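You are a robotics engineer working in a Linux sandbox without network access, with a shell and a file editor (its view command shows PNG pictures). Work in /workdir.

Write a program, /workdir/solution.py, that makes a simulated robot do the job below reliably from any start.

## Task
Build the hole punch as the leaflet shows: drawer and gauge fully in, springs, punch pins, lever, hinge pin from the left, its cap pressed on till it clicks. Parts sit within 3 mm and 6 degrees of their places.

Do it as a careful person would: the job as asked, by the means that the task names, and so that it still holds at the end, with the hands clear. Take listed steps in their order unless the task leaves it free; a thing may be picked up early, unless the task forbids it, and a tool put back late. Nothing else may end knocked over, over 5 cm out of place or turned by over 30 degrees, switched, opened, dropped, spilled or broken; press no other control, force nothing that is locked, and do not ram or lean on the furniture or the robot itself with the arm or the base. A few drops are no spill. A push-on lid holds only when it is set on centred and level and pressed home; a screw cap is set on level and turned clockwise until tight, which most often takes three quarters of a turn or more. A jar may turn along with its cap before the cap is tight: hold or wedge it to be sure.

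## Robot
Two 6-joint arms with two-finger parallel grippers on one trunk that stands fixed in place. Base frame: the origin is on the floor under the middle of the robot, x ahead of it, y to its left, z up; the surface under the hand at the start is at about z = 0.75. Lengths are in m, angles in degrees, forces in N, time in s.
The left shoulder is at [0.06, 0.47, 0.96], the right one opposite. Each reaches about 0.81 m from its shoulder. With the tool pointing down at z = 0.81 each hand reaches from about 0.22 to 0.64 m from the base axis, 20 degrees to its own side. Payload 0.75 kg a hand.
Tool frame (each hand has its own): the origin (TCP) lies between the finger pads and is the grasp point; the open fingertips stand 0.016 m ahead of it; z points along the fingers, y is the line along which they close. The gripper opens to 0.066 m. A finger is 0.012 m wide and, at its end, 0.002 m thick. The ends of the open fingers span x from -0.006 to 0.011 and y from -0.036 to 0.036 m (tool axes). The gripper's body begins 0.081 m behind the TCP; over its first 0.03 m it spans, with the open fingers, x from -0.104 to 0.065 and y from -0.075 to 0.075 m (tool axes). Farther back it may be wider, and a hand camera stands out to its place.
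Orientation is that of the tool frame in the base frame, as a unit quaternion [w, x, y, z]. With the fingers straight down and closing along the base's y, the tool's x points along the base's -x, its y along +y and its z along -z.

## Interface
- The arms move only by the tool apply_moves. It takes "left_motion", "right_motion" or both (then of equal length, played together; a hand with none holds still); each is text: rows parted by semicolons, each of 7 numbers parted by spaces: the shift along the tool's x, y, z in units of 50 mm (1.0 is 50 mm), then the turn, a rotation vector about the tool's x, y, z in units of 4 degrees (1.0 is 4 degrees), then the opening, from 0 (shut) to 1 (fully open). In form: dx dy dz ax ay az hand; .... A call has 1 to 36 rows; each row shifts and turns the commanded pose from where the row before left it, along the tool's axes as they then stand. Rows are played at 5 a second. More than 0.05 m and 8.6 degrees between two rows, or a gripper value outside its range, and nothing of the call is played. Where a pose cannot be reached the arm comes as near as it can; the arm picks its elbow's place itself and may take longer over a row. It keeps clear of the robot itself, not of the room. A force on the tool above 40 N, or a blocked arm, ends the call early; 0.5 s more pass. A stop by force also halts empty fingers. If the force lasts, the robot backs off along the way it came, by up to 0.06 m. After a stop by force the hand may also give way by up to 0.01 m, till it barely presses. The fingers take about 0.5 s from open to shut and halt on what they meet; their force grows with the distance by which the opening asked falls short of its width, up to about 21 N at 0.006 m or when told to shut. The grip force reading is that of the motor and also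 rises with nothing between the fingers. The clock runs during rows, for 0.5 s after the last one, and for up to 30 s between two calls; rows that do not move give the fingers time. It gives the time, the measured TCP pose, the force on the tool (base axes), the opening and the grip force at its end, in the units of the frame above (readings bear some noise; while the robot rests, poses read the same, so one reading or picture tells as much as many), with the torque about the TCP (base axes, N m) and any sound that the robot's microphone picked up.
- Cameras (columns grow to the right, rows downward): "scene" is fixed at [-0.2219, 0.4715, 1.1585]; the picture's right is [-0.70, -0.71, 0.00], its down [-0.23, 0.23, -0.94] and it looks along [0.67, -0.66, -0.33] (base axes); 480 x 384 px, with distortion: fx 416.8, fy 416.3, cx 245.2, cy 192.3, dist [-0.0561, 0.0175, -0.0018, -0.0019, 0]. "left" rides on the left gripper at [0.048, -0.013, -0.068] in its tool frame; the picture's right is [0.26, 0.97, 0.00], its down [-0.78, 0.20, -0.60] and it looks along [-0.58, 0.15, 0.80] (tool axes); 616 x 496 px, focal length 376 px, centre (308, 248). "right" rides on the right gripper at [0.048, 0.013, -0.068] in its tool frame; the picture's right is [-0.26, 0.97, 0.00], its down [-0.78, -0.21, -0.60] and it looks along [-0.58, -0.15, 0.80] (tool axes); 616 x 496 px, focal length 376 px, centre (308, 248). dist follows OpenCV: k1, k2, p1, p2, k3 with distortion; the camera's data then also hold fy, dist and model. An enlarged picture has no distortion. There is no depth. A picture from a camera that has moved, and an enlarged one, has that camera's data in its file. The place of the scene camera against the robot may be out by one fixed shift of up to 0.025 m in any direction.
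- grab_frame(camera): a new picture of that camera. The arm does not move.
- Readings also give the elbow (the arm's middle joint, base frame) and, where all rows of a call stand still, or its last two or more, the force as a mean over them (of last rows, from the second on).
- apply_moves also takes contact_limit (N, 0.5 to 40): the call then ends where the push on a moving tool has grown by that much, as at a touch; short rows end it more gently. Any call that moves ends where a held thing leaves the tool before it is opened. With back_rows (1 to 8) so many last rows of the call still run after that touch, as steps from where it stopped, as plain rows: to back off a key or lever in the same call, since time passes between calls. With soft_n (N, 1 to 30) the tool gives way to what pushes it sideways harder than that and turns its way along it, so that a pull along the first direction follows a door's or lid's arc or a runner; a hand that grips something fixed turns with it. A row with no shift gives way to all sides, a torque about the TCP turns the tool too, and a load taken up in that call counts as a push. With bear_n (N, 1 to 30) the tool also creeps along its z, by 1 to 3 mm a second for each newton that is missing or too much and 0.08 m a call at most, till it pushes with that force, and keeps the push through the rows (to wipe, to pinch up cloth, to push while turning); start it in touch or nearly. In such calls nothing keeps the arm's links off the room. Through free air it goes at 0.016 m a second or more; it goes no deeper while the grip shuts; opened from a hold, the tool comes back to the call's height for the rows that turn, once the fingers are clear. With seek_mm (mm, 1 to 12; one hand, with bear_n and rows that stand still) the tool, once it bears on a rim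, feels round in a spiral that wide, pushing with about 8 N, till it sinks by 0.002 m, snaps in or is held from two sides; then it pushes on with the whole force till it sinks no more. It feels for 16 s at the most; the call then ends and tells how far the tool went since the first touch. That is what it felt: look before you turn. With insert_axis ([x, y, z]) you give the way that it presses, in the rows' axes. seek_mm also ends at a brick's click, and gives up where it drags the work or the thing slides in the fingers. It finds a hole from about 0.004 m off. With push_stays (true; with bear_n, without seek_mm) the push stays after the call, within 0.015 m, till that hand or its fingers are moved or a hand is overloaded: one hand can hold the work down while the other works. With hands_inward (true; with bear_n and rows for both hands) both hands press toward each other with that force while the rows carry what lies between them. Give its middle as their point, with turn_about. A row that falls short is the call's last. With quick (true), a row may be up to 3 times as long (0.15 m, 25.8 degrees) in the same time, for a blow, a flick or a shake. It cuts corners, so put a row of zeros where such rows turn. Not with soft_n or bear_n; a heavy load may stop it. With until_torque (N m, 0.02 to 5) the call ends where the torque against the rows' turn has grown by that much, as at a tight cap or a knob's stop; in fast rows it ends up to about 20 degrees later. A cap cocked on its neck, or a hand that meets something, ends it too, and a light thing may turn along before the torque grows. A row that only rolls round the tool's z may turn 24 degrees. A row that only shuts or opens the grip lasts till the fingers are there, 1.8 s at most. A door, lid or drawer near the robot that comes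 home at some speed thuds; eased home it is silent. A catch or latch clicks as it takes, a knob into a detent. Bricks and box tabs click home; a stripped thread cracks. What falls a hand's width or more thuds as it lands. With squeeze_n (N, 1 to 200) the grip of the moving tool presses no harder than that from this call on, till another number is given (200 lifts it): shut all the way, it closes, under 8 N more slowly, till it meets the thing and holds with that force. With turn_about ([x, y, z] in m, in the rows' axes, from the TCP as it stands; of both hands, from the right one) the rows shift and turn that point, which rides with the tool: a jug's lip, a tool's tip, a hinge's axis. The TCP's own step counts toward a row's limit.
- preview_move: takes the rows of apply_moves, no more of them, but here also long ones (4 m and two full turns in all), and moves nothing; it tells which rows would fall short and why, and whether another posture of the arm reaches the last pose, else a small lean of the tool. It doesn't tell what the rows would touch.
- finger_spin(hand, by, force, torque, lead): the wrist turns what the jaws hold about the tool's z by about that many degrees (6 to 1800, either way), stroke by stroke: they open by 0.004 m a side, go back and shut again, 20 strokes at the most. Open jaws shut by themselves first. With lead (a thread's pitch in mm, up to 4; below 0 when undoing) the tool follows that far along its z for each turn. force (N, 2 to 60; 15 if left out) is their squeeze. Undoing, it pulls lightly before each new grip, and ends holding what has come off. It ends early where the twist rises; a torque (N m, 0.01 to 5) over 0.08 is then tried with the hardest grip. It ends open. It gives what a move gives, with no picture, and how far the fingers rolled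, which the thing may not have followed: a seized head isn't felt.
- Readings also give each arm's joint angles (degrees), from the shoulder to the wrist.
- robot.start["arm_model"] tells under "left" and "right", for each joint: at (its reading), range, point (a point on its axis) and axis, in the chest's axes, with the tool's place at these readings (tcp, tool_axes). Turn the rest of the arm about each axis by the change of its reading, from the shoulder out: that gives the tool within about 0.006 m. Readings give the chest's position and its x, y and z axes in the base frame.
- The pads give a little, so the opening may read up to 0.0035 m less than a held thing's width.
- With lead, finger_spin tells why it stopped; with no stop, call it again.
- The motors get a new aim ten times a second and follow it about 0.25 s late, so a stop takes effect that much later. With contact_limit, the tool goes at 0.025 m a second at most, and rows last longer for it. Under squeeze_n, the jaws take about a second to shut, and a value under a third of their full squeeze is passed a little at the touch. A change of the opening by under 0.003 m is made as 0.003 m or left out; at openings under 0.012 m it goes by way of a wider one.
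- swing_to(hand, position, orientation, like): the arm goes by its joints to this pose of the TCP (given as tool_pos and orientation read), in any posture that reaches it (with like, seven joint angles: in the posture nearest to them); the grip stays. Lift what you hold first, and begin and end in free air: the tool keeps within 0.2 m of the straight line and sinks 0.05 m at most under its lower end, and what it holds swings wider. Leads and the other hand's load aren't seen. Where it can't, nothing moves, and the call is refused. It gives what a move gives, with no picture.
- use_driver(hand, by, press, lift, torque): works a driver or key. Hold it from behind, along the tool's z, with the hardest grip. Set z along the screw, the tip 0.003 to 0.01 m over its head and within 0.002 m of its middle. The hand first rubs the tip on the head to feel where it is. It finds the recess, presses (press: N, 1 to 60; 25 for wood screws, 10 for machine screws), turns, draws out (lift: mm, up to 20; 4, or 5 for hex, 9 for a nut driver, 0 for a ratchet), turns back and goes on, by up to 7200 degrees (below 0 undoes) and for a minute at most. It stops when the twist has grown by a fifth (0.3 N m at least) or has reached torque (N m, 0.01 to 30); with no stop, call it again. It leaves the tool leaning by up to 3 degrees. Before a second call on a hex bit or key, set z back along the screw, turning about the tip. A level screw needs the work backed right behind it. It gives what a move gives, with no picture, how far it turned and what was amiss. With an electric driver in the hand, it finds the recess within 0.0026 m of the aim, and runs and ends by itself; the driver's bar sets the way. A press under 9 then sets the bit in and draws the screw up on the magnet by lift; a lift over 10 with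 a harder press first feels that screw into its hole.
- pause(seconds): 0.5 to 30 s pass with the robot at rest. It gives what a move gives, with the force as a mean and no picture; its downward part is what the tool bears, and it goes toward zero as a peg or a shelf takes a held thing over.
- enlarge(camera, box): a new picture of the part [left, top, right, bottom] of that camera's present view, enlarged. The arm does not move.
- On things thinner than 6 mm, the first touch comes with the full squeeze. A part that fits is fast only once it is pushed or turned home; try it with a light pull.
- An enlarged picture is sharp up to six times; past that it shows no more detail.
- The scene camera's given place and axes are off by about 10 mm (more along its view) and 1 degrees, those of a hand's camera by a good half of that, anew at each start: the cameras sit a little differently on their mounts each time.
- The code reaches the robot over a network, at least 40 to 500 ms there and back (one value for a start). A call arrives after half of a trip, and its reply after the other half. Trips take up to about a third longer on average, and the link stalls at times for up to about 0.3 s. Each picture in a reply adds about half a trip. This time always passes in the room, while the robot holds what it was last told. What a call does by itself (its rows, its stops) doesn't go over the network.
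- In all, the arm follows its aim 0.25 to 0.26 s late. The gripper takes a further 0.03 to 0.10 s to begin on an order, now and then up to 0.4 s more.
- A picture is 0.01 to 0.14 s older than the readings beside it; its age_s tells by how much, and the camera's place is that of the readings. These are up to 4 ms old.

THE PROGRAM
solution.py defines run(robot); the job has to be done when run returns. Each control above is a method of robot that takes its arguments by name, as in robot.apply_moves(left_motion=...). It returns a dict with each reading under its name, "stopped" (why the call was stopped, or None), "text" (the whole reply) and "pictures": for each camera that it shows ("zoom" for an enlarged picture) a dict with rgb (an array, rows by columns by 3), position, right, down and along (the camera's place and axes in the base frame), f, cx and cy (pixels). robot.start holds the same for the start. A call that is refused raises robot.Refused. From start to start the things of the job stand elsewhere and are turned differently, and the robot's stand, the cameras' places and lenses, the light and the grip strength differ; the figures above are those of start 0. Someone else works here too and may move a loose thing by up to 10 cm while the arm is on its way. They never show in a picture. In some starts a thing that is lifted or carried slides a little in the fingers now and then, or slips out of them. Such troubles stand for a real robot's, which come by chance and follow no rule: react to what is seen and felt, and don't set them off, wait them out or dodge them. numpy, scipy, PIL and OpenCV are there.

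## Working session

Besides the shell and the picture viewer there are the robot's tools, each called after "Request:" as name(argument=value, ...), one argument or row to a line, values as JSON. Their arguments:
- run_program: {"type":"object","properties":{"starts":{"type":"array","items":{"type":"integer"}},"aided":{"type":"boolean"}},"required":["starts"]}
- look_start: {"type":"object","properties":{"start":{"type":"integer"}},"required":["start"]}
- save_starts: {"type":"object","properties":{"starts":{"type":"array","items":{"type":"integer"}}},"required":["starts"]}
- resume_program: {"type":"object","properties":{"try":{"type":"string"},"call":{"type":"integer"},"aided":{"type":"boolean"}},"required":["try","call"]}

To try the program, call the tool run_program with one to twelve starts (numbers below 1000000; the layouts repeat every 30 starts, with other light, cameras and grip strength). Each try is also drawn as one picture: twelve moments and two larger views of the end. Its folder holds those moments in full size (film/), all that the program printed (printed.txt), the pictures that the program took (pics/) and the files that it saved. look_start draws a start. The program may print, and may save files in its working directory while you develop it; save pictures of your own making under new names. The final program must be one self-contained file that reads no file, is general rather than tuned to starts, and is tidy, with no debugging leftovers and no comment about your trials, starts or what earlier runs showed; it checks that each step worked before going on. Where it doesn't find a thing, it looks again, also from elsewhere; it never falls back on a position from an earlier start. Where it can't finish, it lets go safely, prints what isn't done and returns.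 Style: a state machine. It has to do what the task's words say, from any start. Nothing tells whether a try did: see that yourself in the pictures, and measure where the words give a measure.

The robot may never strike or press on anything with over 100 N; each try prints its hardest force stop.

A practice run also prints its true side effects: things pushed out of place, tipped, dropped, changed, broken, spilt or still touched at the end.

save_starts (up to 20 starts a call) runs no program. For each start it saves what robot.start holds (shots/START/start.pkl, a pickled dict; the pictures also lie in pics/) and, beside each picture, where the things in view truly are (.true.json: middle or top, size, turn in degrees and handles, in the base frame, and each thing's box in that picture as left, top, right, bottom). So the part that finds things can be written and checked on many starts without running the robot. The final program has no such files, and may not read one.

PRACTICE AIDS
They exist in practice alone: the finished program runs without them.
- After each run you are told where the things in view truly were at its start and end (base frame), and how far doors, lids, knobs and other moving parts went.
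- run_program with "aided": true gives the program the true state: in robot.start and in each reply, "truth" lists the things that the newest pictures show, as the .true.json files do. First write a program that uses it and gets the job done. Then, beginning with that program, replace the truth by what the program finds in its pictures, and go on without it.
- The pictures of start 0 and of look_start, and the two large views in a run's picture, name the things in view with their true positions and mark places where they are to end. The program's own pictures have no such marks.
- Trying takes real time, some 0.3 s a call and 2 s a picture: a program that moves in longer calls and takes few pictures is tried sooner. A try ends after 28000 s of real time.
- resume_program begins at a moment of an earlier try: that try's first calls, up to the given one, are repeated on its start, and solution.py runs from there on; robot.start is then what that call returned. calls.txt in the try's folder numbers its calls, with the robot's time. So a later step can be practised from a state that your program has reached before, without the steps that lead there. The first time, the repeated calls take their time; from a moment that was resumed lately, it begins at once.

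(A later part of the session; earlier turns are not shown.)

```bash
cd /workdir; cat src/i_routes.py src/j_finder.py
```

```text
# ---------------------------------------------------------------- ways through the room

DOWN = np.diag([-1.0, 1.0, -1.0])


class Trouble(Exception):
    """A step did not go as planned."""


def facing(yaw, lean):
    """The tool's axes when it points down, leaning by some degrees, with its camera looking toward the yaw."""
    return turn(Z * yaw * DEG) @ turn(Y * -lean * DEG) @ DOWN


class Router:
    """Finds viewpoints and free ways, and goes along them."""

    def __init__(self, scene):
        self.scene, self.belief, self.mover = scene, scene.belief, scene.mover

    def load(self, hand):
        name = self.scene.held_by(hand)
        return name and (self.scene.shapes[name], self.belief.local[name])

    def above(self, hand, tool, height):
        """The pose so much higher, drawn in toward the shoulder where the arm would be stretched out."""
        inward = unit((self.belief.world(f"{hand} shoulder") - tool)[:3, 3] * (X + Y))
        tops = np.array([moved(tool, height * (Z + inward * share)) for share in np.linspace(0, 1, 11)])
        bends = self.belief.joints_for(hand, tops)[:, 2]
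        return tops[np.argmax(np.minimum(bends, min(45 * DEG, self.belief.joints_for(hand, tool)[2] - DEG)))]

    def way_to(self, hand, goal, margin, gap=None):
        """The lowest way that goes up, across and down and keeps the margin; None if there is none."""
        start, load = self.belief.world(hand), self.load(hand)
        floor = max(start[2, 3], goal[2, 3])
        for rise in (0, 0.02, 0.045, 0.075, 0.11, 0.15):
            level = max(floor, min(start[2, 3], goal[2, 3]) + rise)
            tops = [self.above(hand, end, level - end[2, 3]) if rise else end for end in (start, goal)]
            first, last = (self.belief.joints_for(hand, top) for top in tops)
            across = np.linspace(first, last, int(np.abs(last - first).max() / (2.5 * DEG)) + 2)
            path = np.vstack([self.mover.line_to(hand, tops[0]), across, self.mover.line_to(hand, goal, tops[1])])
            if joint_margin(path[1:]).min() > min(0, joint_margin(path[0])) and self._free(hand, path, across, margin, gap, load):
                return path
        return None

    def _free(self, hand, path, across, margin, gap, load):
        def room(joints):
            return self.scene.clearance(hand, self.belief.tool_at(hand, joints), gap, load, within=margin + MM)

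        ends = min(room(path[0]), room(path[-1]), margin) - MM
        arm_ends = min(self.scene.arm_clearance(hand, path[0]), max(self.scene.arm_clearance(hand, path[-1]), 0.015), 0.035) - 3 * MM
        return (all(room(joints) > margin for joints in across[1:-1]) and all(room(joints) > ends for joints in path[::2])
                and all(self.scene.arm_clearance(hand, joints) > arm_ends for joints in path[::2]))

    def travel(self, hand, goal, opening=None):
        """Takes the tool to a pose in free air; the other arm makes way if it has to."""
        gap = max(self.scene.arms[hand].gap, opening or 0)
        crowded = bool(self.scene.arm_clearance(hand, self.belief.joints_for(hand, goal)) < 0.015)
        for margin, parked in ((0.015, [other(hand)] * crowded), (0.015, [other(hand)]), (0.006, []), (0.006, [hand])):
            for idle in parked:
                if not self.scene.held_by(idle):
                    self.park(idle)
            path = self.way_to(hand, goal, margin, gap)
            if path is not None:
                reason = self.mover.follow(hand, path, 0.5 if self.scene.held_by(hand) else 0.9, opening)
                if reason:
                    raise Trouble(f"the {hand} hand was stopped on its way: {reason}")
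                return
        raise Trouble(f"there is no free way for the {hand} hand")

    def lift(self, hand):
        """Raises a hand that is down among the things."""
        tool = self.belief.world(hand)
        if self.scene.clearance(hand, tool, load=self.load(hand)) < 0.025 or tool[2, 3] < 0.06:
            self.mover.glide(hand, self.above(hand, tool, 0.035), free=False)

    def park(self, hand):
        """Takes an arm to its own side, high over the table."""
        side = 1 if hand == "left" else -1
        goal = self.belief.world("stand") @ pose([0.32, side * 0.40, 1.02], facing(-side * 15, 0))
        if size_of(difference(self.belief.world(hand), goal))[0] > 30:
            ways = (self.way_to(hand, goal, margin) for margin in (0.015, 0.003))
            path = next((way for way in ways if way is not None), None)
            if path is None:
                path = self.belief.joints_for(hand, np.array([self.above(hand, self.belief.world(hand), 0.08), goal]))
            self.mover.follow(hand, path, 0.9)

    def viewpoints(self, hand, target, dislike, distances, spots=((0, -0.2),), leans=range(-30, 31, 10)):
        """Reachable tool poses whose camera sees the target, best first; dislike rates the lines of view in degrees."""
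        mount = self.belief.local[f"{hand} camera"]
        axes = np.array([facing(yaw, lean) for yaw in range(-180, 180, 15) for lean in leans])
        tools, costs = [], []
        for (rank, distance), (place, spot) in itertools.product(enumerate(distances), enumerate(spots)):
            ray = mount[:3, :3] @ unit([*spot, 1])
            tool = np.tile(np.eye(4), (len(axes), 1, 1))
            tool[:, :3, :3], tool[:, :3, 3] = axes, target - axes @ (mount[:3, 3] + ray * distance)
            tools.append(tool)
            costs.append(dislike(axes @ ray) + 4 * rank + place)
        tools, costs = np.concatenate(tools), np.concatenate(costs)
        joints = self.belief.joints_for(hand, tools)
        costs += np.abs(joints - self.scene.arms[hand].joints).sum(1) / DEG / 25 + np.abs(joints[:, 3]) / DEG / 10
        order = np.argsort(costs)
        order = order[joint_margin(joints[order]) > 8]
        return tools[order], joints[order], costs[order]

    def view_from_above(self, hand, target, sight=-Z, distances=(0.26, 0.3, 0.34)):
        """Takes a camera over a point; False if it cannot get there."""
        tools, angles, _ = self.viewpoints(hand, target, lambda rays: angle_between(rays, sight), distances)
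        for tool, joints in zip(tools[:60], angles):
            if tool[2, 3] > 0.125 and self.scene.clearance(hand, tool, FULL_GAP) > 0.025:
                if self.scene.arm_clearance(hand, joints) < 0.045:
                    self.park(other(hand))
                self.travel(hand, tool, FULL_GAP)
                return True
        return False

    def posts(self, hand, points, way, partner_poses, but, beside):
        """Tool poses, best first, whose camera sees the points across a way, and from another side than a given line of view."""
        scene, partner, arm = self.scene, other(hand), self.scene.arms[hand]
        target, mount = points.mean(0), self.belief.local[f"{hand} camera"]
        partner_joints = [self.belief.joints_for(partner, tool) for tool in partner_poses]
        screens = scene.things(but) + scene.furniture() + [(scene.hand_shape(partner), partner_poses[0])]

        def dislike(rays):
            along = np.maximum(0, np.abs(angle_between(rays, way) - 90) - 25)
            if beside is None:
                return along / 2
            return along / 4 + np.maximum(0, np.abs(angle_between(np.cross(rays, way), np.cross(beside, way)) - 90) - 40) / 2

        def hidden(tool):
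            eye = (tool @ mount)[:3, 3]
            return np.any([shape.hides(apply(inverse(place), eye), apply(inverse(place), points)) for shape, place in screens], 0)

        spots = ((0, -0.2), (0, -0.38), (-0.35, -0.35), (0.35, -0.35))
        tools, angles, costs = self.viewpoints(hand, target, dislike, (0.19, 0.23, 0.27, 0.32), spots, range(-20, 51, 10))
        if arm.opening == FULL_GAP and not self.load(hand):
            here = self.belief.world(hand)
            sight = target - (here @ mount)[:3, 3]
            tools, angles = np.concatenate([[here], tools]), np.vstack([arm.joints, angles])
            costs = np.r_[dislike(sight) + (np.linalg.norm(sight) - 0.19) * 100, costs]
        shown = scene.shows(hand, tools @ mount, points)
        costs = costs + 60 * (1 - shown.mean(1))
        queue = [(costs[k], k, False) for k in np.flatnonzero((shown.mean(1) > 0.5) & (tools[:, 2, 3] > 0.06))]
        heapq.heapify(queue)
        while queue:
            cost, k, rated = heapq.heappop(queue)
            if not rated:
                covered = hidden(tools[k])
                if (shown[k] * ~covered).mean() > 0.25:
                    heapq.heappush(queue, (cost + 80 * covered.mean(), k, True))
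            elif scene.clearance(hand, tools[k], FULL_GAP) > 0.02:
                if all(scene.arm_clearance(hand, angles[k], joints) > 0.04 for joints in partner_joints):
                    yield tools[k]

    def watch(self, hand, points, way, partner_poses, but=(), beside=None):
        """Takes a camera to the best post that it can get to. Gives whether there is one."""
        for tool in itertools.islice(self.posts(hand, points, way, partner_poses, but, beside), 60):
            if np.array_equal(tool, self.belief.world(hand)):
                return True
            path = self.way_to(hand, tool, 0.015, FULL_GAP)
            if path is not None:
                return not self.mover.follow(hand, path, 0.9, FULL_GAP)
        return False
# ---------------------------------------------------------------- finding the parts

LEFT_SIDE, RIGHT_SIDE = ((-0.17, 0.15), (0.05, 0.42)), ((-0.17, 0.15), (-0.42, -0.02))
EVERYWHERE = ((-0.19, 0.17), (-0.43, 0.43))


def around(point, reach):
    return tuple((c - reach, c + reach) for c in point[:2])


def overhanging(kind):
    """A long part with one end on the table and its middle on the board's edge, or all on the table."""
    poses = [turned_about(kind.rests[0], np.zeros(3), turn(Y * pitch * DEG)) for pitch in (-12, -7, 7, 12, 0)]
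    return [moved(place, Z * (-0.012 - apply(place, kind.shape.corners)[:, 2].min())) for place in poses]


def leaning(kind):
    """A pin that has tipped against something."""
    return [turned_about(kind.rests[0], np.zeros(3), turn(Y * tip * DEG)) for tip in (20, 35, 50, 65)]


def haunts(kind, region):
    """Ways of resting and regions in which to search for a part, the likeliest first."""
    holders = {LEVER: at(98.7, 274.7, 19), HINGE_PIN: at(59.5, -209.6, 12.3, -90), CAP: at(115, -270, 12, 90)}
    if kind in holders:
        yield [moved(holders[kind], -holders[kind][:3, 3] * (X + Y))], around(holders[kind][:3, 3], 0.012), (-4, 0, 4)
    yaws = range(0, 360, 4 if kind.long else 12)
    upright = [rest for rest in kind.rests if kind.axis is not None and abs(rest[2, :3] @ kind.axis) > 0.99]
    lying = [rest for rest in kind.rests if not any(rest is it for it in upright)]
    yield (upright[:1], region, [0]) if kind.rests[0] is (upright or [None])[0] else (lying[:1], region, yaws)
    if kind in (DRAWER, GAUGE):
        (front, back), (right, left) = region
        for strip in (((front, -0.09), (right, left)), ((front, back), (0.315, left)), ((front, back), (right, -0.315))):
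            yield overhanging(kind), strip, yaws
    if kind.grips:
        yield lying + (leaning(kind) if kind is PIN else []), region, yaws
        yield upright, region, [0]
        plate = [(max(low, -0.06), min(high, 0.06)) for low, high in region]
        yield [moved(rest, Z * 0.02) for rest in kind.rests[:2]], plate, yaws


class Finder:
    """Surveys the board from above and searches the pictures for parts."""

    def __init__(self, scene, router):
        self.scene, self.belief, self.router = scene, scene.belief, router

    def calibrate(self, hand):
        """Finds the fingers and the board with one hand's camera, from other places if need be."""
        side = 1 if hand == "left" else -1
        fingers = board = False
        for x, y, distance in ((0, 0, 0.33), (0, 0.07, 0.36), (-0.04, -0.05, 0.36), (0.05, 0.03, 0.3)):
            if self.router.view_from_above(hand, np.array([x, side * y, 0]), (0.2, -side * 0.35, -1), (distance, distance + 0.04)):
                fingers = fingers or self.scene.find_fingers(hand)
                board = fingers and self.scene.find_board(hand)
            if board:
                return
        raise Trouble(f"the {hand} camera does not find the board")

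    def survey(self, region, most=6, views=(), enough=0.06):
        """Takes pictures from above until each spot of the region has been seen about twice."""
        views = list(views)
        cells = np.array(list(itertools.product(*(np.arange(low, high, 0.02) for low, high in region), [0.03])))
        spots = np.array(list(itertools.product(*(np.arange(low - 0.06, high + 0.06, 0.05) for low, high in region), [0.175, 0.21])))
        axes = [facing(yaw, lean) for yaw in range(-180, 180, 30) for lean in (-25, -10, 5)]
        tools = np.array([pose(spot, rotation) for spot in spots[np.abs(spots[:, 1]) < 0.36] for rotation in axes])
        options = {}
        near = [hand for hand, there in zip(HANDS, (region[1][1] > 0.04, region[1][0] < -0.04)) if there]
        for hand in [hand for hand in self.scene.free_hands() if hand in near] or self.scene.free_hands():
            mine = tools[joint_margin(self.belief.joints_for(hand, tools)) > 10]
            options[hand] = mine, self.scene.shows(hand, mine @ self.belief.local[f"{hand} camera"], cells)
        for _ in range(most):
            need = 0.2 ** sum((self.scene.shows(view.hand, view.camera[None], cells)[0] for view in views), np.zeros(len(cells)))
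            if need.mean() < enough:
                break
            choices = []
            for hand, (mine, shown) in options.items():
                effort = np.abs(self.belief.joints_for(hand, mine) - self.scene.arms[hand].joints).sum(1)
                worth = shown @ need * (1 - 0.03 * effort)
                choices += [(worth[k], hand, mine[k]) for k in np.argsort(-worth)[:40]]
            for _, hand, tool in sorted(choices, key=lambda choice: -choice[0]):
                if self.scene.clearance(hand, tool, FULL_GAP) > 0.025:
                    self.router.travel(hand, tool, FULL_GAP)
                    views.append(self.scene.look(hand))
                    break
        return views

    def _candidates(self, kind, views, places):
        known = self.scene.things()
        for view in views:
            self.scene.screen(view, [])
        rough, exact = ([Evidence(view, known, slack) for view in views] for slack in (3 if kind.long else 2, 1))
        for rests, region, yaws in places:
            found = []
            for _, start in search(rough, kind.shape, rests, yaws, region, (3 if kind.long else 1.5) * MM):
                level = abs(start[2, :3]).max() > 0.999
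                doubt = lying_doubt(start, 3, 4, *((0.7, 1.5) if level else (3, 6)))
                fit = fit_shape([(view, kind.shape) for view in views], start, doubt)
                centre = apply(fit.pose, kind.centre)
                free = all(shape.distance(apply(inverse(place), [centre]))[0] > 1.5 * MM for shape, place in known[1:])
                fit.score = sum(evidence.scores(kind.shape, fit.pose, np.zeros((1, 3)))[0] for evidence in exact)
                found += [fit] * int(free and fit.support > 0.5)
            yield found

    def find(self, name, kind, views, region, least=0.3):
        """Searches the views for one more part of a kind and enters it under that name."""
        def merit(fit):
            return fit.score - 0.15 * sum(np.linalg.norm(fit.pose[:3, 3] - spot) < 0.006 for spot in self.scene.lost_at[name])

        best = None
        for found in self._candidates(kind, views, haunts(kind, region)):
            best = max(found + [best] * (best is not None), key=merit, default=None)
            if best is not None and merit(best) > 0.6:
                break
        self.merit = best and merit(best)#DBG
        if best is None or merit(best) < least:
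            return False
        place = kind.levelled(best.pose)
        level = abs(place[2, :3]).max() > 0.9995
        self.scene.enter(name, kind.shape, place, lying_doubt(place, 2, 2, *((0.4, 0.6) if level else (1.5, 3))))
        return True

    def find_again(self, name, kind):
        """Looks for a thing round where it was, then over the whole board."""
        near, views = [(around(spot, 0.13), 3) for spot in self.scene.lost_at[name][-1:]], []
        for region, most in near + [(LEFT_SIDE, 4), (RIGHT_SIDE, 4), (EVERYWHERE, 4)]:
            least = 0.25 if region is EVERYWHERE else 0.5
            region = tuple((max(a[0], b[0]), min(a[1], b[1])) for a, b in zip(region, EVERYWHERE))
            views = self.survey(region, most, views)
            if self.find(name, kind, views, region, least):
                return
        raise Trouble(f"the {name} is nowhere to be seen")

    def confirm_base(self):
        """Looks whether the base still stands where it is thought to, and searches for it if not."""
        scene, place = self.scene, self.belief.world("base")
        self.belief.loosen("base", lying_doubt(place, 2, 1.5, 0.01, 0.01))
        for hand in scene.free_hands():
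            if self.router.view_from_above(hand, place[:3, 3], distances=(0.3, 0.34, 0.38)):
                fits = scene.look(hand).fits
                self.router.park(hand)
                if fits["base"].support > 0.55:
                    return
        self._find_base(around(place[:3, 3], 0.13))

    def _find_base(self, region):
        """Searches for the base together with the parts that are on it."""
        scene, views = self.scene, self.survey(region, 3)
        members = {name: shape for name, shape in scene.shapes.items() if name and "base" in (name, self.belief.parent[name])}
        whole = Shape()
        for name, shape in members.items():
            whole.add(shape, inverse(self.belief.world("base")) @ self.belief.world(name))
            del scene.shapes[name]
        kind = Kind(whole.finish(1.0), (0, 0, 15), [], [])
        kind.rests = [np.eye(4)]
        found = self.find("base", kind, views, region)
        scene.shapes.update(members)
        if not found:
            raise Trouble("the base is nowhere to be seen")
```

```bash
cd /workdir; cat src/k_plans.py src/m_job.py
```

```text
# ---------------------------------------------------------------- choosing hand and grip

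HOVER, STAND_OFF = 0.04, 0.012


class Plan:
    """Which hand takes a part, how it holds it, and how the part is spun about its axis at each end."""

    def __init__(self, hand, grip, lean, cost):
        self.hand, self.grip, self.lean, self.cost = hand, grip, lean, cost
        self.hold = grip.tool(lean)
        self.pick_spin = self.place_spin = self.opening = self.release = None


class Planner:
    """Weighs grips for reach and room, at the pick and at the goal."""

    def __init__(self, scene):
        self.scene, self.belief = scene, scene.belief

    def _options(self, plan, name, kind, poses, gaps, picking):
        """The cheapest spin, with the widest opening, at which the hand fits at all the part's poses."""
        spins = kind.spins()
        tools = np.array([[place @ spin @ plan.hold for place in poses] for spin in spins])
        joints = self.belief.joints_for(plan.hand, tools)
        margin = joint_margin(joints).min(1)
        stretch = np.maximum(0, 60 - joints[..., 2].min(1) / DEG)
        costs = 60 / np.maximum(margin, 1) + np.abs(joints[..., 3]).max(1) / DEG / 30 + stretch ** 2 / 25
        slant = np.abs(tools[:, 0, 2, 1])
        usable = (margin > 4) & (tools[:, 0, 2, 2] < (-0.48 if plan.grip.width else -0.1)) & (slant < (0.2 if picking else 0.05))
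        best = None
        for k in sorted(np.flatnonzero(usable), key=lambda k: costs[k] + 30 * slant[k]):
            if best is not None and costs[k] > best[0]:
                break
            for rank, gap in enumerate(gaps):
                room = min(self.scene.clearance(plan.hand, moved(tool, Z * 2.8 * MM * picking), gap, but=[name], within=0.008)
                           for tool in tools[k])
                if room > 0.3 * MM:
                    cost = costs[k] + 30 * slant[k] + 3 * rank + (0.008 - room) / MM + 25 * (room < 1.5 * MM)
                    best = (cost, spins[k], gap) if best is None or cost < best[0] else best
                    break
        return best

    def plans(self, name, kind, source, goals, fitting):
        """All plans that take a part from a pose through the goal poses, the best first."""
        found = []
        for hand, grip in itertools.product(HANDS, kind.grips):
            for rank, lean in enumerate(grip.leans if grip.for_fitting or not fitting else ()):
                plan = Plan(hand, grip, lean, grip.cost + 2.5 * rank)
                pick = self._options(plan, name, kind, [source, moved(source, Z * HOVER)], grip.width + np.array([0.016, 0.009]), True)
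                place = pick and self._options(plan, name, kind, goals, grip.width + np.array([0.008, 0.005]), not fitting)
                if place:
                    plan.cost += pick[0] + place[0]
                    (plan.pick_spin, plan.opening), (plan.place_spin, plan.release) = pick[1:], place[1:]
                    found.append(plan)
        return sorted(found, key=lambda plan: plan.cost)

    def to_seat(self, name, source):
        seat, base = SEATS[name], self.belief.world("base")
        goals = [base @ seat.short(distance) for distance in (seat.let_go, seat.mouths[0] + STAND_OFF)]
        return self.plans(name, seat.kind, source, goals, True)

    def to_push(self, name, hands):
        """The best plan for shut fingertips that follow a part into its seat."""
        seat, found = SEATS[name], []
        start = seat.misfit(self.belief.local[name], seat.push.point)[0] + STAND_OFF
        way = [self.belief.world("base") @ seat.short(distance) for distance in np.linspace(0, start, 5)]
        for hand, (rank, lean) in itertools.product(hands, enumerate(seat.push.leans)):
            plan = Plan(hand, seat.push, lean, 4 * rank)
            place = self._options(plan, name, seat.kind, way, [0.0], False)
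            if place:
                plan.cost, plan.place_spin = plan.cost + place[0], place[1]
                found.append(plan)
        return min(found, key=lambda plan: plan.cost, default=None)

    def free_spots(self, name):
        """Poses in which a part can lie on the board, well away from other things."""
        kind, things = SEATS[name].kind, self.scene.things([None, name])
        for yaw, x, y in itertools.product(range(0, 360, 30), (-0.1, -0.07, -0.03, 0.02), np.arange(-0.24, 0.25, 0.03)):
            spot = pose([x, y, 0], turn(Z * yaw * DEG)) @ kind.rests[0]
            corners = apply(spot, kind.shape.corners)
            on_board = corners[:, 0].min() > -0.115 and np.abs(corners[:, 1]).max() < 0.34
            on_mat = ((np.abs(corners[:, 0]) < 0.08) & (np.abs(corners[:, 1]) < 0.09)).any()
            if on_board and not on_mat and BOARD.gap_to(kind.shape, moved(spot, Z * 0.004), 0.004) > 0.002:
                room = min(shape.gap_to(kind.shape, inverse(place) @ spot) for shape, place in things)
                if room > 0.015:
                    yield spot, room

    def stopover(self, name):
        """A free spot on the board from which the part can be taken to its seat, and the plan to get it there."""
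        kind, source, choices = SEATS[name].kind, self.belief.world(name), []
        if not self.plans(name, kind, source, [source], False):
            return None
        for spot, room in self.free_spots(name):
            ease = max(joint_margin(self.belief.joints_for(hand, spot @ kind.grips[0].tool(20))) for hand in HANDS)
            if ease > 6:
                choices.append((np.linalg.norm(spot[:2, 3] - self.belief.world("stand")[:2, 3]) - room - min(ease, 25) / 500, spot))
        found = []
        for count, (_, spot) in enumerate(sorted(choices, key=lambda choice: choice[0])):
            if count > (60 if found else 400):
                break
            first = self.plans(name, kind, source, [spot, moved(spot, Z * HOVER)], False)
            second = first and self.to_seat(name, spot)
            if second:
                found.append((first[0].cost + second[0].cost, spot, first[0]))
        return min(found, key=lambda entry: entry[0])[1:] if found else None

    def resting_spot(self, name, plan):
        """A near spot where a held part can be laid down, and taken up again for its seat."""
        here, kind = self.belief.world(name), SEATS[name].kind
        spots = sorted((spot for spot, _ in self.free_spots(name)), key=lambda spot: size_of(difference(here, spot)) @ np.ones(2))
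        for choosy, spot in itertools.product((True, False), spots):
            place = self._options(plan, name, kind, [spot, moved(spot, Z * HOVER)], plan.grip.width + np.array([0.008, 0.005]), True)
            if place and (not choosy or self.to_seat(name, spot)):
                _, plan.place_spin, plan.release = place
                return spot
        raise Trouble(f"there is no room to lay the {name} down")


# ---------------------------------------------------------------- the job

TWINS = {"left spring": "right spring", "left pin": "right pin"}
SURVEYS = {"right": (RIGHT_SIDE, ("hinge pin", "cap", "drawer", "right pin", "left pin")),
           "left": (LEFT_SIDE, ("lever", "gauge", "right spring", "left spring"))}
MOST_SETBACKS = 8


class Job:
    """The state machine. Each state is a method that does one step and gives the name of the next state.

    survey -> choose -> locate | relay | set_down -> choose
                     -> pick -> insert -> check -> push | press -> check -> choose ... -> finish
    Any trouble leads to recover, and too much of it to give_up.
    """

    def __init__(self, robot):
        self.scene = Scene(robot)
        self.belief, self.mover = self.scene.belief, self.scene.mover
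        self.router, self.planner = Router(self.scene), Planner(self.scene)
        self.finder, self.handler = Finder(self.scene, self.router), Handler(self.scene, self.router)
        self.state, self.name, self.plan = "survey", None, None
        self.done, self.guides = set(), []
        self.setbacks, self.pushes = collections.Counter(), collections.Counter()
        self.surveyed = self.reviewed = False

    def run(self):
        while self.state != "end":
            self.step()
        missing = [name for name in SEATS if name not in self.done]
        print("Not done: " + ", ".join(missing) if missing else "The hole punch is built.")

    def step(self):
        try:
            self.state = getattr(self, self.state)()
        except (Trouble, self.scene.robot.Refused, np.linalg.LinAlgError) as trouble:
            print(f"Trouble in {self.state}: {trouble}")
            self.state = {"give_up": "finish", "finish": "end"}.get(self.state, "recover")

    def load(self):
        return self.scene.held_by("left") or self.scene.held_by("right")

    def survey(self):
        """Finds how the cameras sit, and where the board and the parts are."""
        for hand in HANDS:
            self.mover.anchor(hand)
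        for hand in HANDS:
            self.router.park(hand)
        for hand, (region, names) in SURVEYS.items():
            self.finder.calibrate(hand)
            views = self.finder.survey(region)
            for name in names:
                if name not in self.scene.shapes and not self.finder.find(name, SEATS[name].kind, views, region):
                    views = self.finder.survey(region, 2, views, 0)
                    self.finder.find(name, SEATS[name].kind, views, region)
            self.router.park(hand)
        self.surveyed = True
        return "choose"

    def choose(self):
        """Takes up the first step of the leaflet that is not done, and decides how to go about it."""
        if len(self.done) == len(SEATS) and not self.reviewed:
            self.done, self.reviewed = self.done - {"drawer", "gauge"}, True
        self.name = name = next((name for name in SEATS if name not in self.done), None)
        if name is None:
            return "finish"
        if name in self.scene.shapes and self.belief.parent[name] == "base":
            return "check"
        if self.load():
            return "insert" if self.load() == name else "set_down"
        if name not in self.scene.shapes:
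            return "locate"
        twin = TWINS.get(name, "")
        if twin in self.scene.shapes and self.belief.parent[twin] is None and self.belief.world(twin)[1, 3] > self.belief.world(name)[1, 3]:
            self.scene.swap(name, twin)
        self.plan = next(iter(self.planner.to_seat(name, self.belief.world(name))), None)
        return "pick" if self.plan else "relay"

    def locate(self):
        self.finder.find_again(self.name, SEATS[self.name].kind)
        return "choose"

    def relay(self):
        """Lays the part down where, and how, a hand can take it to its seat."""
        found = self.planner.stopover(self.name)
        if found is None:
            self.scene.forget(self.name)
            raise Trouble(f"there is no way to take the {self.name}")
        spot, self.plan = found
        self.handler.pick(self.name, self.plan)
        self.handler.put_down(self.name, spot)
        return "choose"

    def set_down(self):
        name = self.load()
        self.handler.put_down(name, self.planner.resting_spot(name, self.handler.plans[name]))
        return "choose"

    def pick(self):
        self.handler.pick(self.name, self.plan)
        return "insert"

    def insert(self):
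        fitting = Fitting(self.handler, self.name)
        self.guides = [fitting]
        fitting.approach()
        if self.name == "cap":
            self.hang_cap(fitting)
        else:
            fitting.lead_in()
        self.handler.let_go(self.name, "base")
        return "check"

    def hang_cap(self, fitting):
        """Slips the cap on the hinge pin, which the other hand keeps from sliding out."""
        self.mover.clicked, fitting.watcher = False, None
        backing = self.pushing("hinge pin", [other(fitting.hand)])
        backing.push_home(0.003)
        fitting.lead_in()
        backing.look()
        if backing.error()[0] > 0.003:
            backing.note_part()
            raise Trouble("the cap has pushed the hinge pin out")

    def pushing(self, name, hands=HANDS):
        plan = self.planner.to_push(name, hands)
        if plan is None:
            raise Trouble(f"there is no way to push the {name}")
        self.guides.append(Pushing(self.handler, name, plan))
        return self.guides[-1]

    def check(self):
        """Looks at the part on the base and tells what is still to do with it."""
        name, seat = self.name, SEATS[self.name]
        self.guides = []
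        if not self.handler.examine(name):
            self.belief.put(name, "base", seat.pose, spread(1, 2))
            if not self.handler.examine(name):
                self.scene.forget(name)
                raise Trouble(f"the {name} is not on the base")
        short, aside, tilt = seat.misfit(self.belief.local[name], seat.mark)
        in_line = aside < 0.01 and tilt < 20 if seat.push else aside < 0.003 and tilt < 6
        if in_line and -0.004 < short < seat.slack and (name != "cap" or self.mover.clicked):
            self.done.add(name)
            return "choose"
        if in_line and seat.push and short < seat.mouths[-1] - 0.002:
            return "set_down" if self.load() else "press" if name == "cap" else "push"
        self.belief.attach(name, None)
        raise Trouble(f"the {name} sits wrongly")

    def push(self):
        self.pushes[self.name] += 1
        if self.pushes[self.name] > 4:
            raise Trouble(f"the {self.name} does not go home")
        pushing = self.pushing(self.name)
        pushing.push_home(0.001 + 0.004 * self.pushes[self.name])
        pushing.withdraw()
        return "check"

    def press(self):
        """Presses the cap on against the hinge pin's head."""
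        sides = [self.pushing("hinge pin", ["left"]), self.pushing("cap", ["right"])]
        for side in sides:
            side.push_home(0.001)
        had_clicked, self.mover.clicked = self.mover.clicked, False
        clicked = squeeze(self.mover, sides)
        self.mover.clicked = clicked or had_clicked
        for side in reversed(sides):
            side.note_part()
            side.withdraw()
        if not clicked:
            raise Trouble("the cap has not clicked")
        return "check"

    def clear_away(self):
        """Backs the hands out of the work, notes what they have dropped and parks the empty ones."""
        guides, self.guides = self.guides, []
        for guide in guides:
            guide.withdraw()
        for hand in HANDS:
            name = self.scene.held_by(hand)
            if self.handler.has_dropped(hand):
                self.belief.attach(name, "base")
                short, aside, _ = SEATS[name].misfit(self.belief.local[name], SEATS[name].tip)
                if short > SEATS[name].mouths[0] + 0.02 or aside > 0.005:
                    self.scene.forget(name)
            self.router.lift(hand)
        for hand in self.scene.free_hands():
            self.router.park(hand)

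    def recover(self):
        """Takes stock after trouble. Every other time the part is laid down and taken afresh."""
        self.setbacks[self.name] += 1
        if self.setbacks[self.name] > MOST_SETBACKS:
            return "give_up"
        if not self.surveyed:
            return "survey"
        if self.guides:
            self.done -= set(SEATS[self.name].rests_on)
        self.clear_away()
        self.finder.confirm_base()
        return "set_down" if self.load() and self.setbacks[self.name] % 2 == 0 else "choose"

    def give_up(self):
        self.clear_away()
        if self.load():
            self.set_down()
        return "finish"

    def finish(self):
        for hand in HANDS:
            if self.scene.held_by(hand):
                self.handler.let_go(self.scene.held_by(hand), None)
            self.router.lift(hand)
            self.router.park(hand)
        return "end"


def run(robot):
    Job(robot).run()
```

```bash
cd /workdir; cat src/l_handling.py
```

```text
# ---------------------------------------------------------------- taking parts and putting them down

def checked(reason):
    if reason:
        raise Trouble(f"the robot stopped: {reason}")


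class Handler:
    """Looks at single parts, takes them and lets them go."""

    def __init__(self, scene, router):
        self.scene, self.belief, self.mover, self.router = scene, scene.belief, scene.mover, router
        self.plans = {}

    def inspect(self, hand, name, wide=True):
        """Looks at a part, whole and enlarged. Gives the enlarged view."""
        if wide:
            self.scene.look(hand, [name])
        view = self.scene.look(hand, [name], self.scene.showing(name))
        view.clear = view.fits[name].taken and view.fits[name].support > 0.47
        return view

    def examine(self, name):
        """Measures a part on the base, from better viewpoints if need be. Gives whether it was seen."""
        belief, seat, points = self.belief, SEATS[name], self.scene.showing(name)
        way, middle = belief.world("base")[:3, :3] @ seat.way, points.mean(0)
        hands = sorted(self.scene.free_hands(), key=lambda hand: np.linalg.norm(belief.world(hand)[:3, 3] - middle))
        belief.loosen(name, spread(1.5, 3, pose(apply(inverse(belief.world(name)), middle))))
        views = [self.inspect(hand, name) for hand in hands if self.scene.faces(hand, points)]
        for hand in hands:
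            along, sights = way @ belief.world(name)[:3, :3], [middle - view.camera[:3, 3] for view in views if view.clear]
            if len(sights) >= (1 if seat.push else 2) and along @ belief.doubt(name, "base")[:3, :3] @ along < (0.45 * MM) ** 2:
                break
            if other(hand) in hands:
                self.router.park(other(hand))
            if self.router.watch(hand, points, way, [belief.world(other(hand))], [name], None if seat.push else next(iter(sights), None)):
                views.append(self.inspect(hand, name))
        return (seat.kind is SPRING and self._has_tipped(name, views)) or any(view.clear for view in views)

    def _has_tipped(self, name, views):
        """A spring can lie aslant on the rim of its cup, which one view alone may not show."""
        foot = self.belief.world("base") @ SEATS[name].short(0.003)
        tips = [turn(Z * yaw * DEG) @ turn(X * tip * DEG) for tip in (25, 50) for yaw in range(0, 360, 45)]
        doubt = spread(2, 10, pose(SPRING.centre))
        return self.scene.prefers(views, name, [foot @ pose(rotation=tip) for tip in tips], doubt)

    def _confirm(self, hand, name, wide):
        view = self.inspect(hand, name, wide)
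        if not view.clear:
            self.scene.forget(name)
            raise Trouble(f"the {name} is not where it was")
        return view

    def pick(self, name, plan):
        hand, belief, arm, kind = plan.hand, self.belief, self.scene.arms[plan.hand], SEATS[name].kind

        def grasp(height=0.0):
            return moved(belief.world(name) @ plan.pick_spin @ plan.hold, Z * height)

        wide_open = min(FULL_GAP, plan.opening + 0.03)
        roomy = self.scene.clearance(hand, grasp(0.018), wide_open) > 0.004
        self.router.travel(hand, grasp(HOVER), wide_open if roomy else plan.opening)
        belief.loosen(name, lying_doubt(belief.world(name), 1, 1.5))
        view = self._confirm(hand, name, True)
        if kind.end_for_end is not None:
            turned = belief.world(name) @ kind.end_for_end
            if self.scene.prefers([view], name, [turned], lying_doubt(turned, 1.5, 2)):
                raise Trouble(f"the {name} lies the other way round")
        checked(self.mover.glide(hand, grasp(0.018)))
        self._confirm(hand, name, False)
        checked(self.mover.glide(hand, grasp(0.014), opening=plan.opening))
        checked(self.mover.glide(hand, grasp(), 0.15))
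        checked(self.mover.settle(hand, grasp(), 1.5))
        checked(self.mover.set_opening(hand, plan.grip.width - 0.003, 6))
        checked(self.mover.set_opening(hand, 0))
        if not -0.0045 < arm.gap - plan.grip.width < 0.003:
            self.mover.set_opening(hand, plan.opening, 3)
            belief.loosen(name, lying_doubt(belief.world(name), 3, 5, 1, 3))
            raise Trouble(f"the fingers did not get the {name}")
        self._take_along(name, plan)
        checked(self.mover.glide(hand, moved(belief.world(hand), Z * 0.028), 0.15))
        self.inspect(hand, name, wide=False)
        if self.has_dropped(hand):
            raise Trouble(f"the {name} did not come along")

    def _take_along(self, name, plan):
        """The fingers have centred and squared the part; it now rides with the hand."""
        belief, unspin = self.belief, lever_of(inverse(plan.pick_spin))
        local = inverse(belief.world(plan.hand)) @ belief.world(name) @ plan.pick_spin
        point = apply(local, plan.grip.point)
        local = moved(turned_about(local, point, turn_onto(local[:3, :3] @ plan.grip.closing, Y)), -Y * point[1])
        doubt = unspin @ belief.doubt(name, plan.hand) @ unspin.T
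        belief.put(name, plan.hand, local, doubt + spread([0.5, 0.3, 0.4], [1, 1.5, 1], inverse(local) @ pose(Grip.PINCH)))
        self.plans[name] = plan

    def has_dropped(self, hand):
        name = self.scene.held_by(hand)
        return name is not None and self.scene.arms[hand].gap < max(self.plans[name].grip.width - 0.0045, 0.002)

    def let_go(self, name, parent):
        """Opens a little and lifts the hand clear."""
        plan = self.plans[name]
        self.belief.attach(name, parent)
        self.belief.loosen(name, spread(0.7, 1.5))
        self.mover.set_opening(plan.hand, plan.release, 5)
        self.mover.glide(plan.hand, moved(self.belief.world(plan.hand), Z * 0.03), 0.15)

    def put_down(self, name, spot):
        plan = self.plans[name]

        def tool(height):
            return moved(spot, Z * height) @ plan.place_spin @ inverse(self.belief.local[name])

        self.router.travel(plan.hand, tool(0.025))
        self.inspect(plan.hand, name)
        checked(self.mover.glide(plan.hand, tool(0.001), 0.15, free=False))
        self.let_go(name, None)
        self.belief.put(name, None, spot, lying_doubt(spot, 3, 4, 0.5, 1))


# ---------------------------------------------------------------- fitting, pushing and pressing

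class Guide:
    """Moves a hand along the way into a part's seat; point is what has to be in line, in the part's frame."""

    def __init__(self, handler, name, plan, point):
        self.handler, self.scene, self.belief, self.mover = handler, handler.scene, handler.belief, handler.mover
        self.name, self.seat, self.plan, self.hand, self.point = name, SEATS[name], plan, plan.hand, point
        self.arm = self.scene.arms[plan.hand]
        self.sideways = np.array([X, np.cross(self.seat.way, X)])

    def held(self):
        """The part's pose in the tool's frame."""
        return inverse(self.plan.place_spin @ self.plan.hold)

    def tool(self, short, offset=(0, 0)):
        """The tool's pose that has the part so far short of its seat."""
        return self.belief.world("base") @ moved(self.seat.short(short), np.dot(offset, self.sideways)) @ inverse(self.held())

    def error(self):
        """How far the tool has the part short of its seat, and how far to the side of its way."""
        part = inverse(self.belief.world("base")) @ self.belief.world(self.hand) @ self.held()
        away = apply(part, self.point) - apply(self.seat.pose, self.point)
        return -away @ self.seat.way, self.sideways @ away

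    def may_have_nudged(self, shift_mm):
        self.belief.loosen("base", lying_doubt(self.belief.world("base"), shift_mm, 0.75 * shift_mm, 0.01, 0.01))

    def slide_to(self, short, pace=0.1, free=False):
        checked(self.mover.glide(self.hand, self.tool(short), pace, free=free))
        self.may_have_nudged(0.7)

    def back_out(self, short):
        """Draws straight back to that distance, if the hand is on the way in."""
        along, aside = self.error()
        if along < short and np.linalg.norm(aside) < 0.02:
            self.mover.glide(self.hand, self.tool(short, aside), 0.2, free=False)


class Fitting(Guide):
    """Leads a held part into its seat while the other hand's camera watches."""

    def __init__(self, handler, name):
        super().__init__(handler, name, handler.plans[name], SEATS[name].tip)
        self.start = self.seat.mouths[0] + STAND_OFF
        self.watcher, self.base, self.guided = None, None, False

    def held(self):
        return self.belief.local[self.name] @ inverse(self.plan.place_spin)

    def threshold(self):
        """The point of the part that is at the first opening, or its tip as long as that is outside."""
        return self.point - self.seat.way @ self.seat.pose[:3, :3] * max(0, self.seat.mouths[0] - self.error()[0])

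    def focus(self, place, point, length=0.02):
        """Some points of the part round one point of it, were the part at that place."""
        points = self.scene.shapes[self.name].feelers
        points = points[np.abs((points - point) @ self.seat.pose[:3, :3].T @ self.seat.way) < length]
        points = points[np.abs(points - point)[:, 0] < 0.03]
        return apply(place, points[::len(points) // 30 + 1])

    def look(self, wide=False):
        """Measures part and base with the watching camera and the own one."""
        if self.handler.has_dropped(self.hand):
            raise Trouble(f"the {self.name} has left the fingers")
        scene, views = self.scene, []
        for hand in filter(None, (self.watcher, self.hand)):
            blind = hand == self.hand and self.seat.kind is HINGE_PIN
            if wide or blind:
                views.append(scene.look(hand, [self.name]))
            if not blind:
                views.append(scene.look(hand, [self.name], self.focus(self.belief.world(self.name), self.threshold()), 0.024))
        for name in ("base", self.name):
            fits = [view.fits[name] for view in views if view.fits[name].count > 60]
            if fits and not any(fit.taken for fit in fits):
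                raise Trouble(f"the {name} is not as it should be")
        if self.base is not None and size_of(difference(self.base, self.belief.world("base")))[0] > 7:
            raise Trouble(f"the {self.name} pushes the base along")
        self.note_guided()

    def note_guided(self):
        """Where the part runs through its opening, it is in line."""
        if not self.guided or self.error()[0] > self.seat.mouths[0] - 0.002:
            return
        point, place, base = self.threshold(), self.belief.world(self.name), self.belief.world("base")
        away = apply(inverse(base) @ place, point) - apply(self.seat.pose, point)
        errors = spread(0.4 + 50 * np.abs(self.seat.way), 50, pose(point, (inverse(place) @ base)[:3, :3]))
        self.belief.assume(self.name, "base", moved(place, -base[:3, :3] @ (self.sideways @ away @ self.sideways)), errors)

    def check_base(self, hand):
        fit = self.scene.look(hand).fits["base"]
        if fit.count > 60 and not fit.taken:
            raise Trouble("the base is not where it was")

    def approach(self):
        """Brings the part over the base, posts the watching camera and lowers the part before its seat."""
        router, watcher = self.handler.router, other(self.hand)
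        height = max(0.02, 0.09 - apply(self.seat.short(self.start), self.point)[2])
        router.travel(self.hand, router.above(self.hand, self.tool(self.start), height))
        self.check_base(self.hand)
        base, before = self.belief.world("base"), self.seat.mouths[0] + 0.004
        poses = [self.tool(short) for short in (before, self.start, self.seat.let_go)]
        points = np.vstack([self.focus(base @ moved(self.seat.short(before), 0.004 * side), self.point, 0.01)
                            for side in (*self.sideways, *-self.sideways)])[::3]
        sight = points.mean(0) - (poses[0] @ self.belief.local[f"{self.hand} camera"])[:3, 3]
        if router.watch(watcher, points, base[:3, :3] @ self.seat.way, poses, [self.name], sight):
            self.watcher = watcher
            self.check_base(watcher)
        router.travel(self.hand, self.tool(self.start))
        self.belief.loosen(self.name, spread([0.5, 0.1, 0.5], [0.2, 1.5, 0.2], inverse(self.belief.local[self.name]) @ pose(Grip.PINCH)))
        self.look(wide=True)
        self.base = self.belief.world("base")

    def line_up(self, short):
        for stage in np.arange(self.error()[0] - 0.018, short + 0.015, -0.025):
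            self.slide_to(stage)
            self.look()
        for _ in range(3):
            self.slide_to(short, free=short > self.seat.mouths[0])
            self.look()
            along, aside = self.error()
            if np.linalg.norm(aside) < 1.8 * MM and abs(along - short) < 2.5 * MM:
                break

    def peck(self, back, goal, offset):
        """Draws back to one distance from the seat and goes straight on to another."""
        shorts = [*np.linspace(self.error()[0], back, 3)[1:], back, *np.linspace(back, goal, 6)[1:]]
        path = self.belief.joints_for(self.hand, np.array([self.tool(short, offset) for short in shorts]))
        checked(self.mover.play({self.hand: self.arm.sliding_aims(path)[0]}))
        self.may_have_nudged(0.3)

    def pass_mouth(self, mouth):
        """Pecks at a hole, in a widening spiral, until the part is seen to have gone in."""
        back, goal = mouth + 0.0035, max(mouth - 0.0045, self.seat.let_go)
        for series in range(6):
            if series or self.error()[0] > back + 0.004:
                self.line_up(back + 0.0015)
            stray = np.zeros(2)
            for count in range(4 * series, 4 * series + 4):
                spot = 0.09 * MM * count * np.array([np.cos(2.4 * count), np.sin(2.4 * count)])
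                self.peck(back, goal, spot - stray)
                short, aside = self.error()
                if short < (mouth + goal) / 2:
                    break
                stray += 0.4 * np.clip(aside - spot, -4 * MM, 4 * MM)
            self.look()
            if self.error()[0] < (mouth + goal) / 2:
                self.guided = self.seat.push is not None
                self.note_guided()
                return
        raise Trouble(f"the {self.name} does not go in")

    def feel_rim(self):
        """A touch beside a shallow opening tells how deep the part hangs in the fingers."""
        mouth, belief = self.seat.mouths[0], self.belief
        closing = self.sideways @ (inverse(belief.world("base")) @ belief.world(self.hand))[:3, 1]
        inward = -np.sign(closing @ self.sideways @ self.seat.pose[:3, 3]) or 1
        self.peck(mouth + 0.005, mouth - 0.0035, 0.004 * inward * closing)
        self.look()
        short, aside = self.error()
        if np.linalg.norm(aside) > 0.0023:
            place = belief.world(self.name)
            sight = np.r_[unit(apply(inverse(place), belief.world(f"{self.hand} camera")[:3, 3]) - self.point), 0, 0, 0]
            belief.loosen(self.name, np.outer(sight, sight) * (2 * MM) ** 2)
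            belief.assume(self.name, "base", moved(place, self.seat.way * (short - mouth)), spread([50, 50, 0.25], 50))
        self.line_up(mouth + 0.005)

    def lead_in(self):
        """Takes the part through each opening on its way, and on to where it can be let go."""
        if self.seat.kind is SPRING:
            self.feel_rim()
        for mouth in self.seat.mouths:
            self.pass_mouth(mouth)
        for beyond in (0, 0.001, 0.002):
            if self.error()[0] > self.seat.let_go + 0.0012:
                self.slide_to(self.seat.let_go - beyond)
                self.look()
        if self.error()[0] > self.seat.let_go + 0.004:
            raise Trouble(f"the {self.name} sticks")

    def withdraw(self):
        if self.scene.held_by(self.hand) == self.name and not self.handler.has_dropped(self.hand):
            self.back_out(self.start)


class Pushing(Guide):
    """Pushes a part along its way with the shut fingertips."""

    def __init__(self, handler, name, plan):
        super().__init__(handler, name, plan, plan.grip.point)
        self.force = 0.0

    def come_behind(self):
        start = self.seat.misfit(self.belief.local[self.name], self.point)[0] + STAND_OFF
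        self.handler.router.travel(self.hand, self.tool(start), 0.0)
        self.look()
        checked(self.mover.settle(self.hand, self.tool(start - 0.006), 1.5, Grip.NAIL))

    def look(self):
        fit = self.scene.look(self.hand).fits["base"]
        if fit.count > 60 and not fit.taken:
            raise Trouble("the base is not where it was")

    def note_part(self):
        """The part has gone along with the fingertips."""
        spin = pose(rotation=self.seat.spin_of(self.belief.local[self.name]))
        place = self.seat.short(max(self.error()[0], 0)) @ spin
        self.belief.put(self.name, "base", place, spread(0.3 + 1.2 * np.abs(self.seat.way), 0.5, pose(rotation=place[:3, :3].T)))

    def push_home(self, beyond):
        """Pushes in stages, as long as the base stays put, and leans on at the end as if to go beyond."""
        self.come_behind()
        base = self.belief.world("base")
        for short in (*np.arange(self.error()[0] - 0.035, 0.008, -0.03), -beyond):
            self.slide_to(short, 0.15)
            self.note_part()
            self.look()
            if size_of(difference(base, self.belief.world("base")))[0] > 6:
                break
        self.note_part()

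    def aims_toward(self, force):
        """Aims that keep the fingertips in line and raise their push to so many newtons."""
        tool = self.tool(self.error()[0])
        joints = self.belief.joints_for(self.hand, tool)
        way = tool[:3, :3].T @ self.belief.world("base")[:3, :3] @ self.seat.way
        lead = (lever_of(pose(-Grip.NAIL)) @ joint_twists(joints))[:3].T @ way / STIFFNESS
        goal = self.arm.resting_aim(joints) + lead * force
        rows = 3 + int(abs(force - self.force) / 3)
        self.force = force
        return np.vstack([np.linspace(self.arm.aim, goal, rows + 1)[1:], goal, goal])

    def feel_give(self):
        """Under load the hand is not where the motors have it; its camera tells where it is."""
        self.belief.loosen(self.hand, spread(1.2, 0.4))
        self.may_have_nudged(0.5)
        self.look()

    def withdraw(self):
        self.back_out(self.error()[0] + STAND_OFF)


def squeeze(mover, sides):
    """Lets two hands push toward each other, harder step by step, until it clicks. Gives whether it did."""
    def push(force):
        checked(mover.play({side.hand: side.aims_toward(force) for side in sides}))

    try:
        for force in np.arange(2, 31, 2):
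            push(force)
            if mover.clicked:
                break
            for side in sides:
                side.feel_give()
            if mover.clicked or any(np.linalg.norm(side.error()[1]) > 0.004 or np.linalg.norm(side.arm.force) > 33 for side in sides):
                break
    finally:
        push(0)
    return mover.clicked
```

```bash
cd /workdir; cat p5.py; cat p1.py; cat o.sh; ls shots | head -50 | tr '\n' ' '
```

```text
_s=open('/workdir/p4.py').read();exec(_s[:_s.rindex("if __name__")])
def fake_follow(M,hand,path,pace=1,opening=None,free=True):
    A=M.arms[hand];A.joints=np.array(path[-1]);M.belief.read_joints(hand,A.joints)
    if opening is not None: A.opening=A.gap=opening
Mover.follow=fake_follow
def describe(J,F,h,ok,pts,way,sight=None):
    if not ok: return 'NONE'
    c=J.belief.world(h+' camera')[:3,3];r=pts.mean(0)-c
    s=f"{np.linalg.norm(r)*100:.0f}cm w{abs(angle_between(r,way)-90):.0f}"
    if sight is not None: s+=f" a{90-abs(angle_between(np.cross(r,way),np.cross(sight,way))-90):.0f}"
    return s
_w=Router.watch
def w(R,h,pts,way,poses,but=(),beside=None):
    ok=_w(R,h,pts,way,poses,but,beside);R.last=describe(J,None,h,ok,pts,way,beside);return ok
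Router.watch=w
Fitting.check_base=lambda *a:None;Fitting.look=lambda *a,**k:None
for k in map(int,sys.argv[1:]):
    J,c=layout(k);B=J.belief;P=J.planner;out=[];t=time.time();S=J.scene
    for n,seat in SEATS.items():
        pl=P.to_seat(n,B.world(n))
        s=n[0]+n.split()[-1][:2]+':'
        if not pl:
            r=P.stopover(n)
            s+='(NONE)' if r is None else 'v'
            if r: B.local[n]=r[0];pl=P.to_seat(n,B.world(n))
        if pl:
            p=pl[0];h=p.hand;s+=f'{h[0]}{p.lean} '
            try:
                J.router.travel(h,moved(B.world(n)@p.pick_spin@p.hold,Z*HOVER),p.opening)
                B.put(n,h,inverse(p.hold),spread(1,1));J.handler.plans[n]=p;S.arms[h].gap=p.grip.width-.001;S.arms[h].opening=0
                F=Fitting(J.handler,n);F.approach();s+=J.router.last
                J.mover.glide(h,moved(F.tool(seat.let_go),Z*.03),opening=p.release)
            except Trouble as e: s+=f'TROUBLE {e}'
        B.put(n,'base',seat.short(seat.let_go),spread(1,1))
        if seat.push:
            p=P.to_push(n,HANDS)
            if not p: s+=' PNONE'
            else:
                try: F=Pushing(J.handler,n,p);J.router.travel(p.hand,F.tool(seat.let_go+.012),0.);B.put(n,'base',seat.pose,spread(1,1));J.mover.glide(p.hand,F.tool(.012))
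                except Trouble as e: s+=f' PTROUBLE {e}'
        B.put(n,'base',seat.pose,spread(1,1));out.append(s)
    print(k,c[:2],'|'.join(out),f'{time.time()-t:.0f}s',flush=True)
exec(open('/workdir/dev.py').read());exec(open('/workdir/z_debug.py').read())
def say(*a): pass
class R0:
    Refused=Exception
def job_of(run,k): return load_job(open(f'/workdir/runs/{run}/S{k:02d}.pkl','rb').read(),R0())
if __name__=='__main__':
    J=job_of('019_start0',2);B=J.belief;P=J.planner;S=J.scene
    for n,seat in SEATS.items():
        t=time.time();pl=P.to_seat(n,seat,B.world(n));print(n,[(p.hand,p.lean,round(float(p.cost))) for p in pl[:4]],round(time.time()-t,1))
        if not pl:
            r=P.stopover(n,seat,B.world(n));print('  stop',r and (fmtp(r[0]),r[1].hand,r[1].lean),round(time.time()-t,1))
        B.put(n,'base',seat.pose,spread(1,1))
        if seat.push:
            p=P.to_push(n,seat,seat.let_go);print('  push',p and (p.hand,p.lean,p.cost))
            for lean in (30,50,70):
              if n in('cap','hinge pin'):
                T=B.world('base')@seat.pose@seat.push.tool(lean);q=B.joints_for(p.hand,T);Jt=(lever_of(pose(-Grip.NAIL))@joint_twists(q))[:3];Jw=T[:3,:3]@Jt
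                print('    ',lean,q/DEG,'lead deg@25N',Jw.T@seat.way*25/STIFFNESS/DEG,'C mm/N',Jw@(Jw.T@seat.way/STIFFNESS)*1000)
#!/bin/bash
# o.sh RUN [L]: short log
if [ -z "$2" ]; then cut -c1-175 /workdir/runs/$1/out.txt | sed 's/ sd \[.*//' | grep -v "^\[[0-9]*\] L"; else cut -c1-175 /workdir/runs/$1/out.txt | sed 's/ sd \[.*//'; fi
0 1 10 11 12 13 14 15 16 17 18 19 2 20 21 22 23 24 25 26 27 28 29 3 4 5 6 7 8 9 
```

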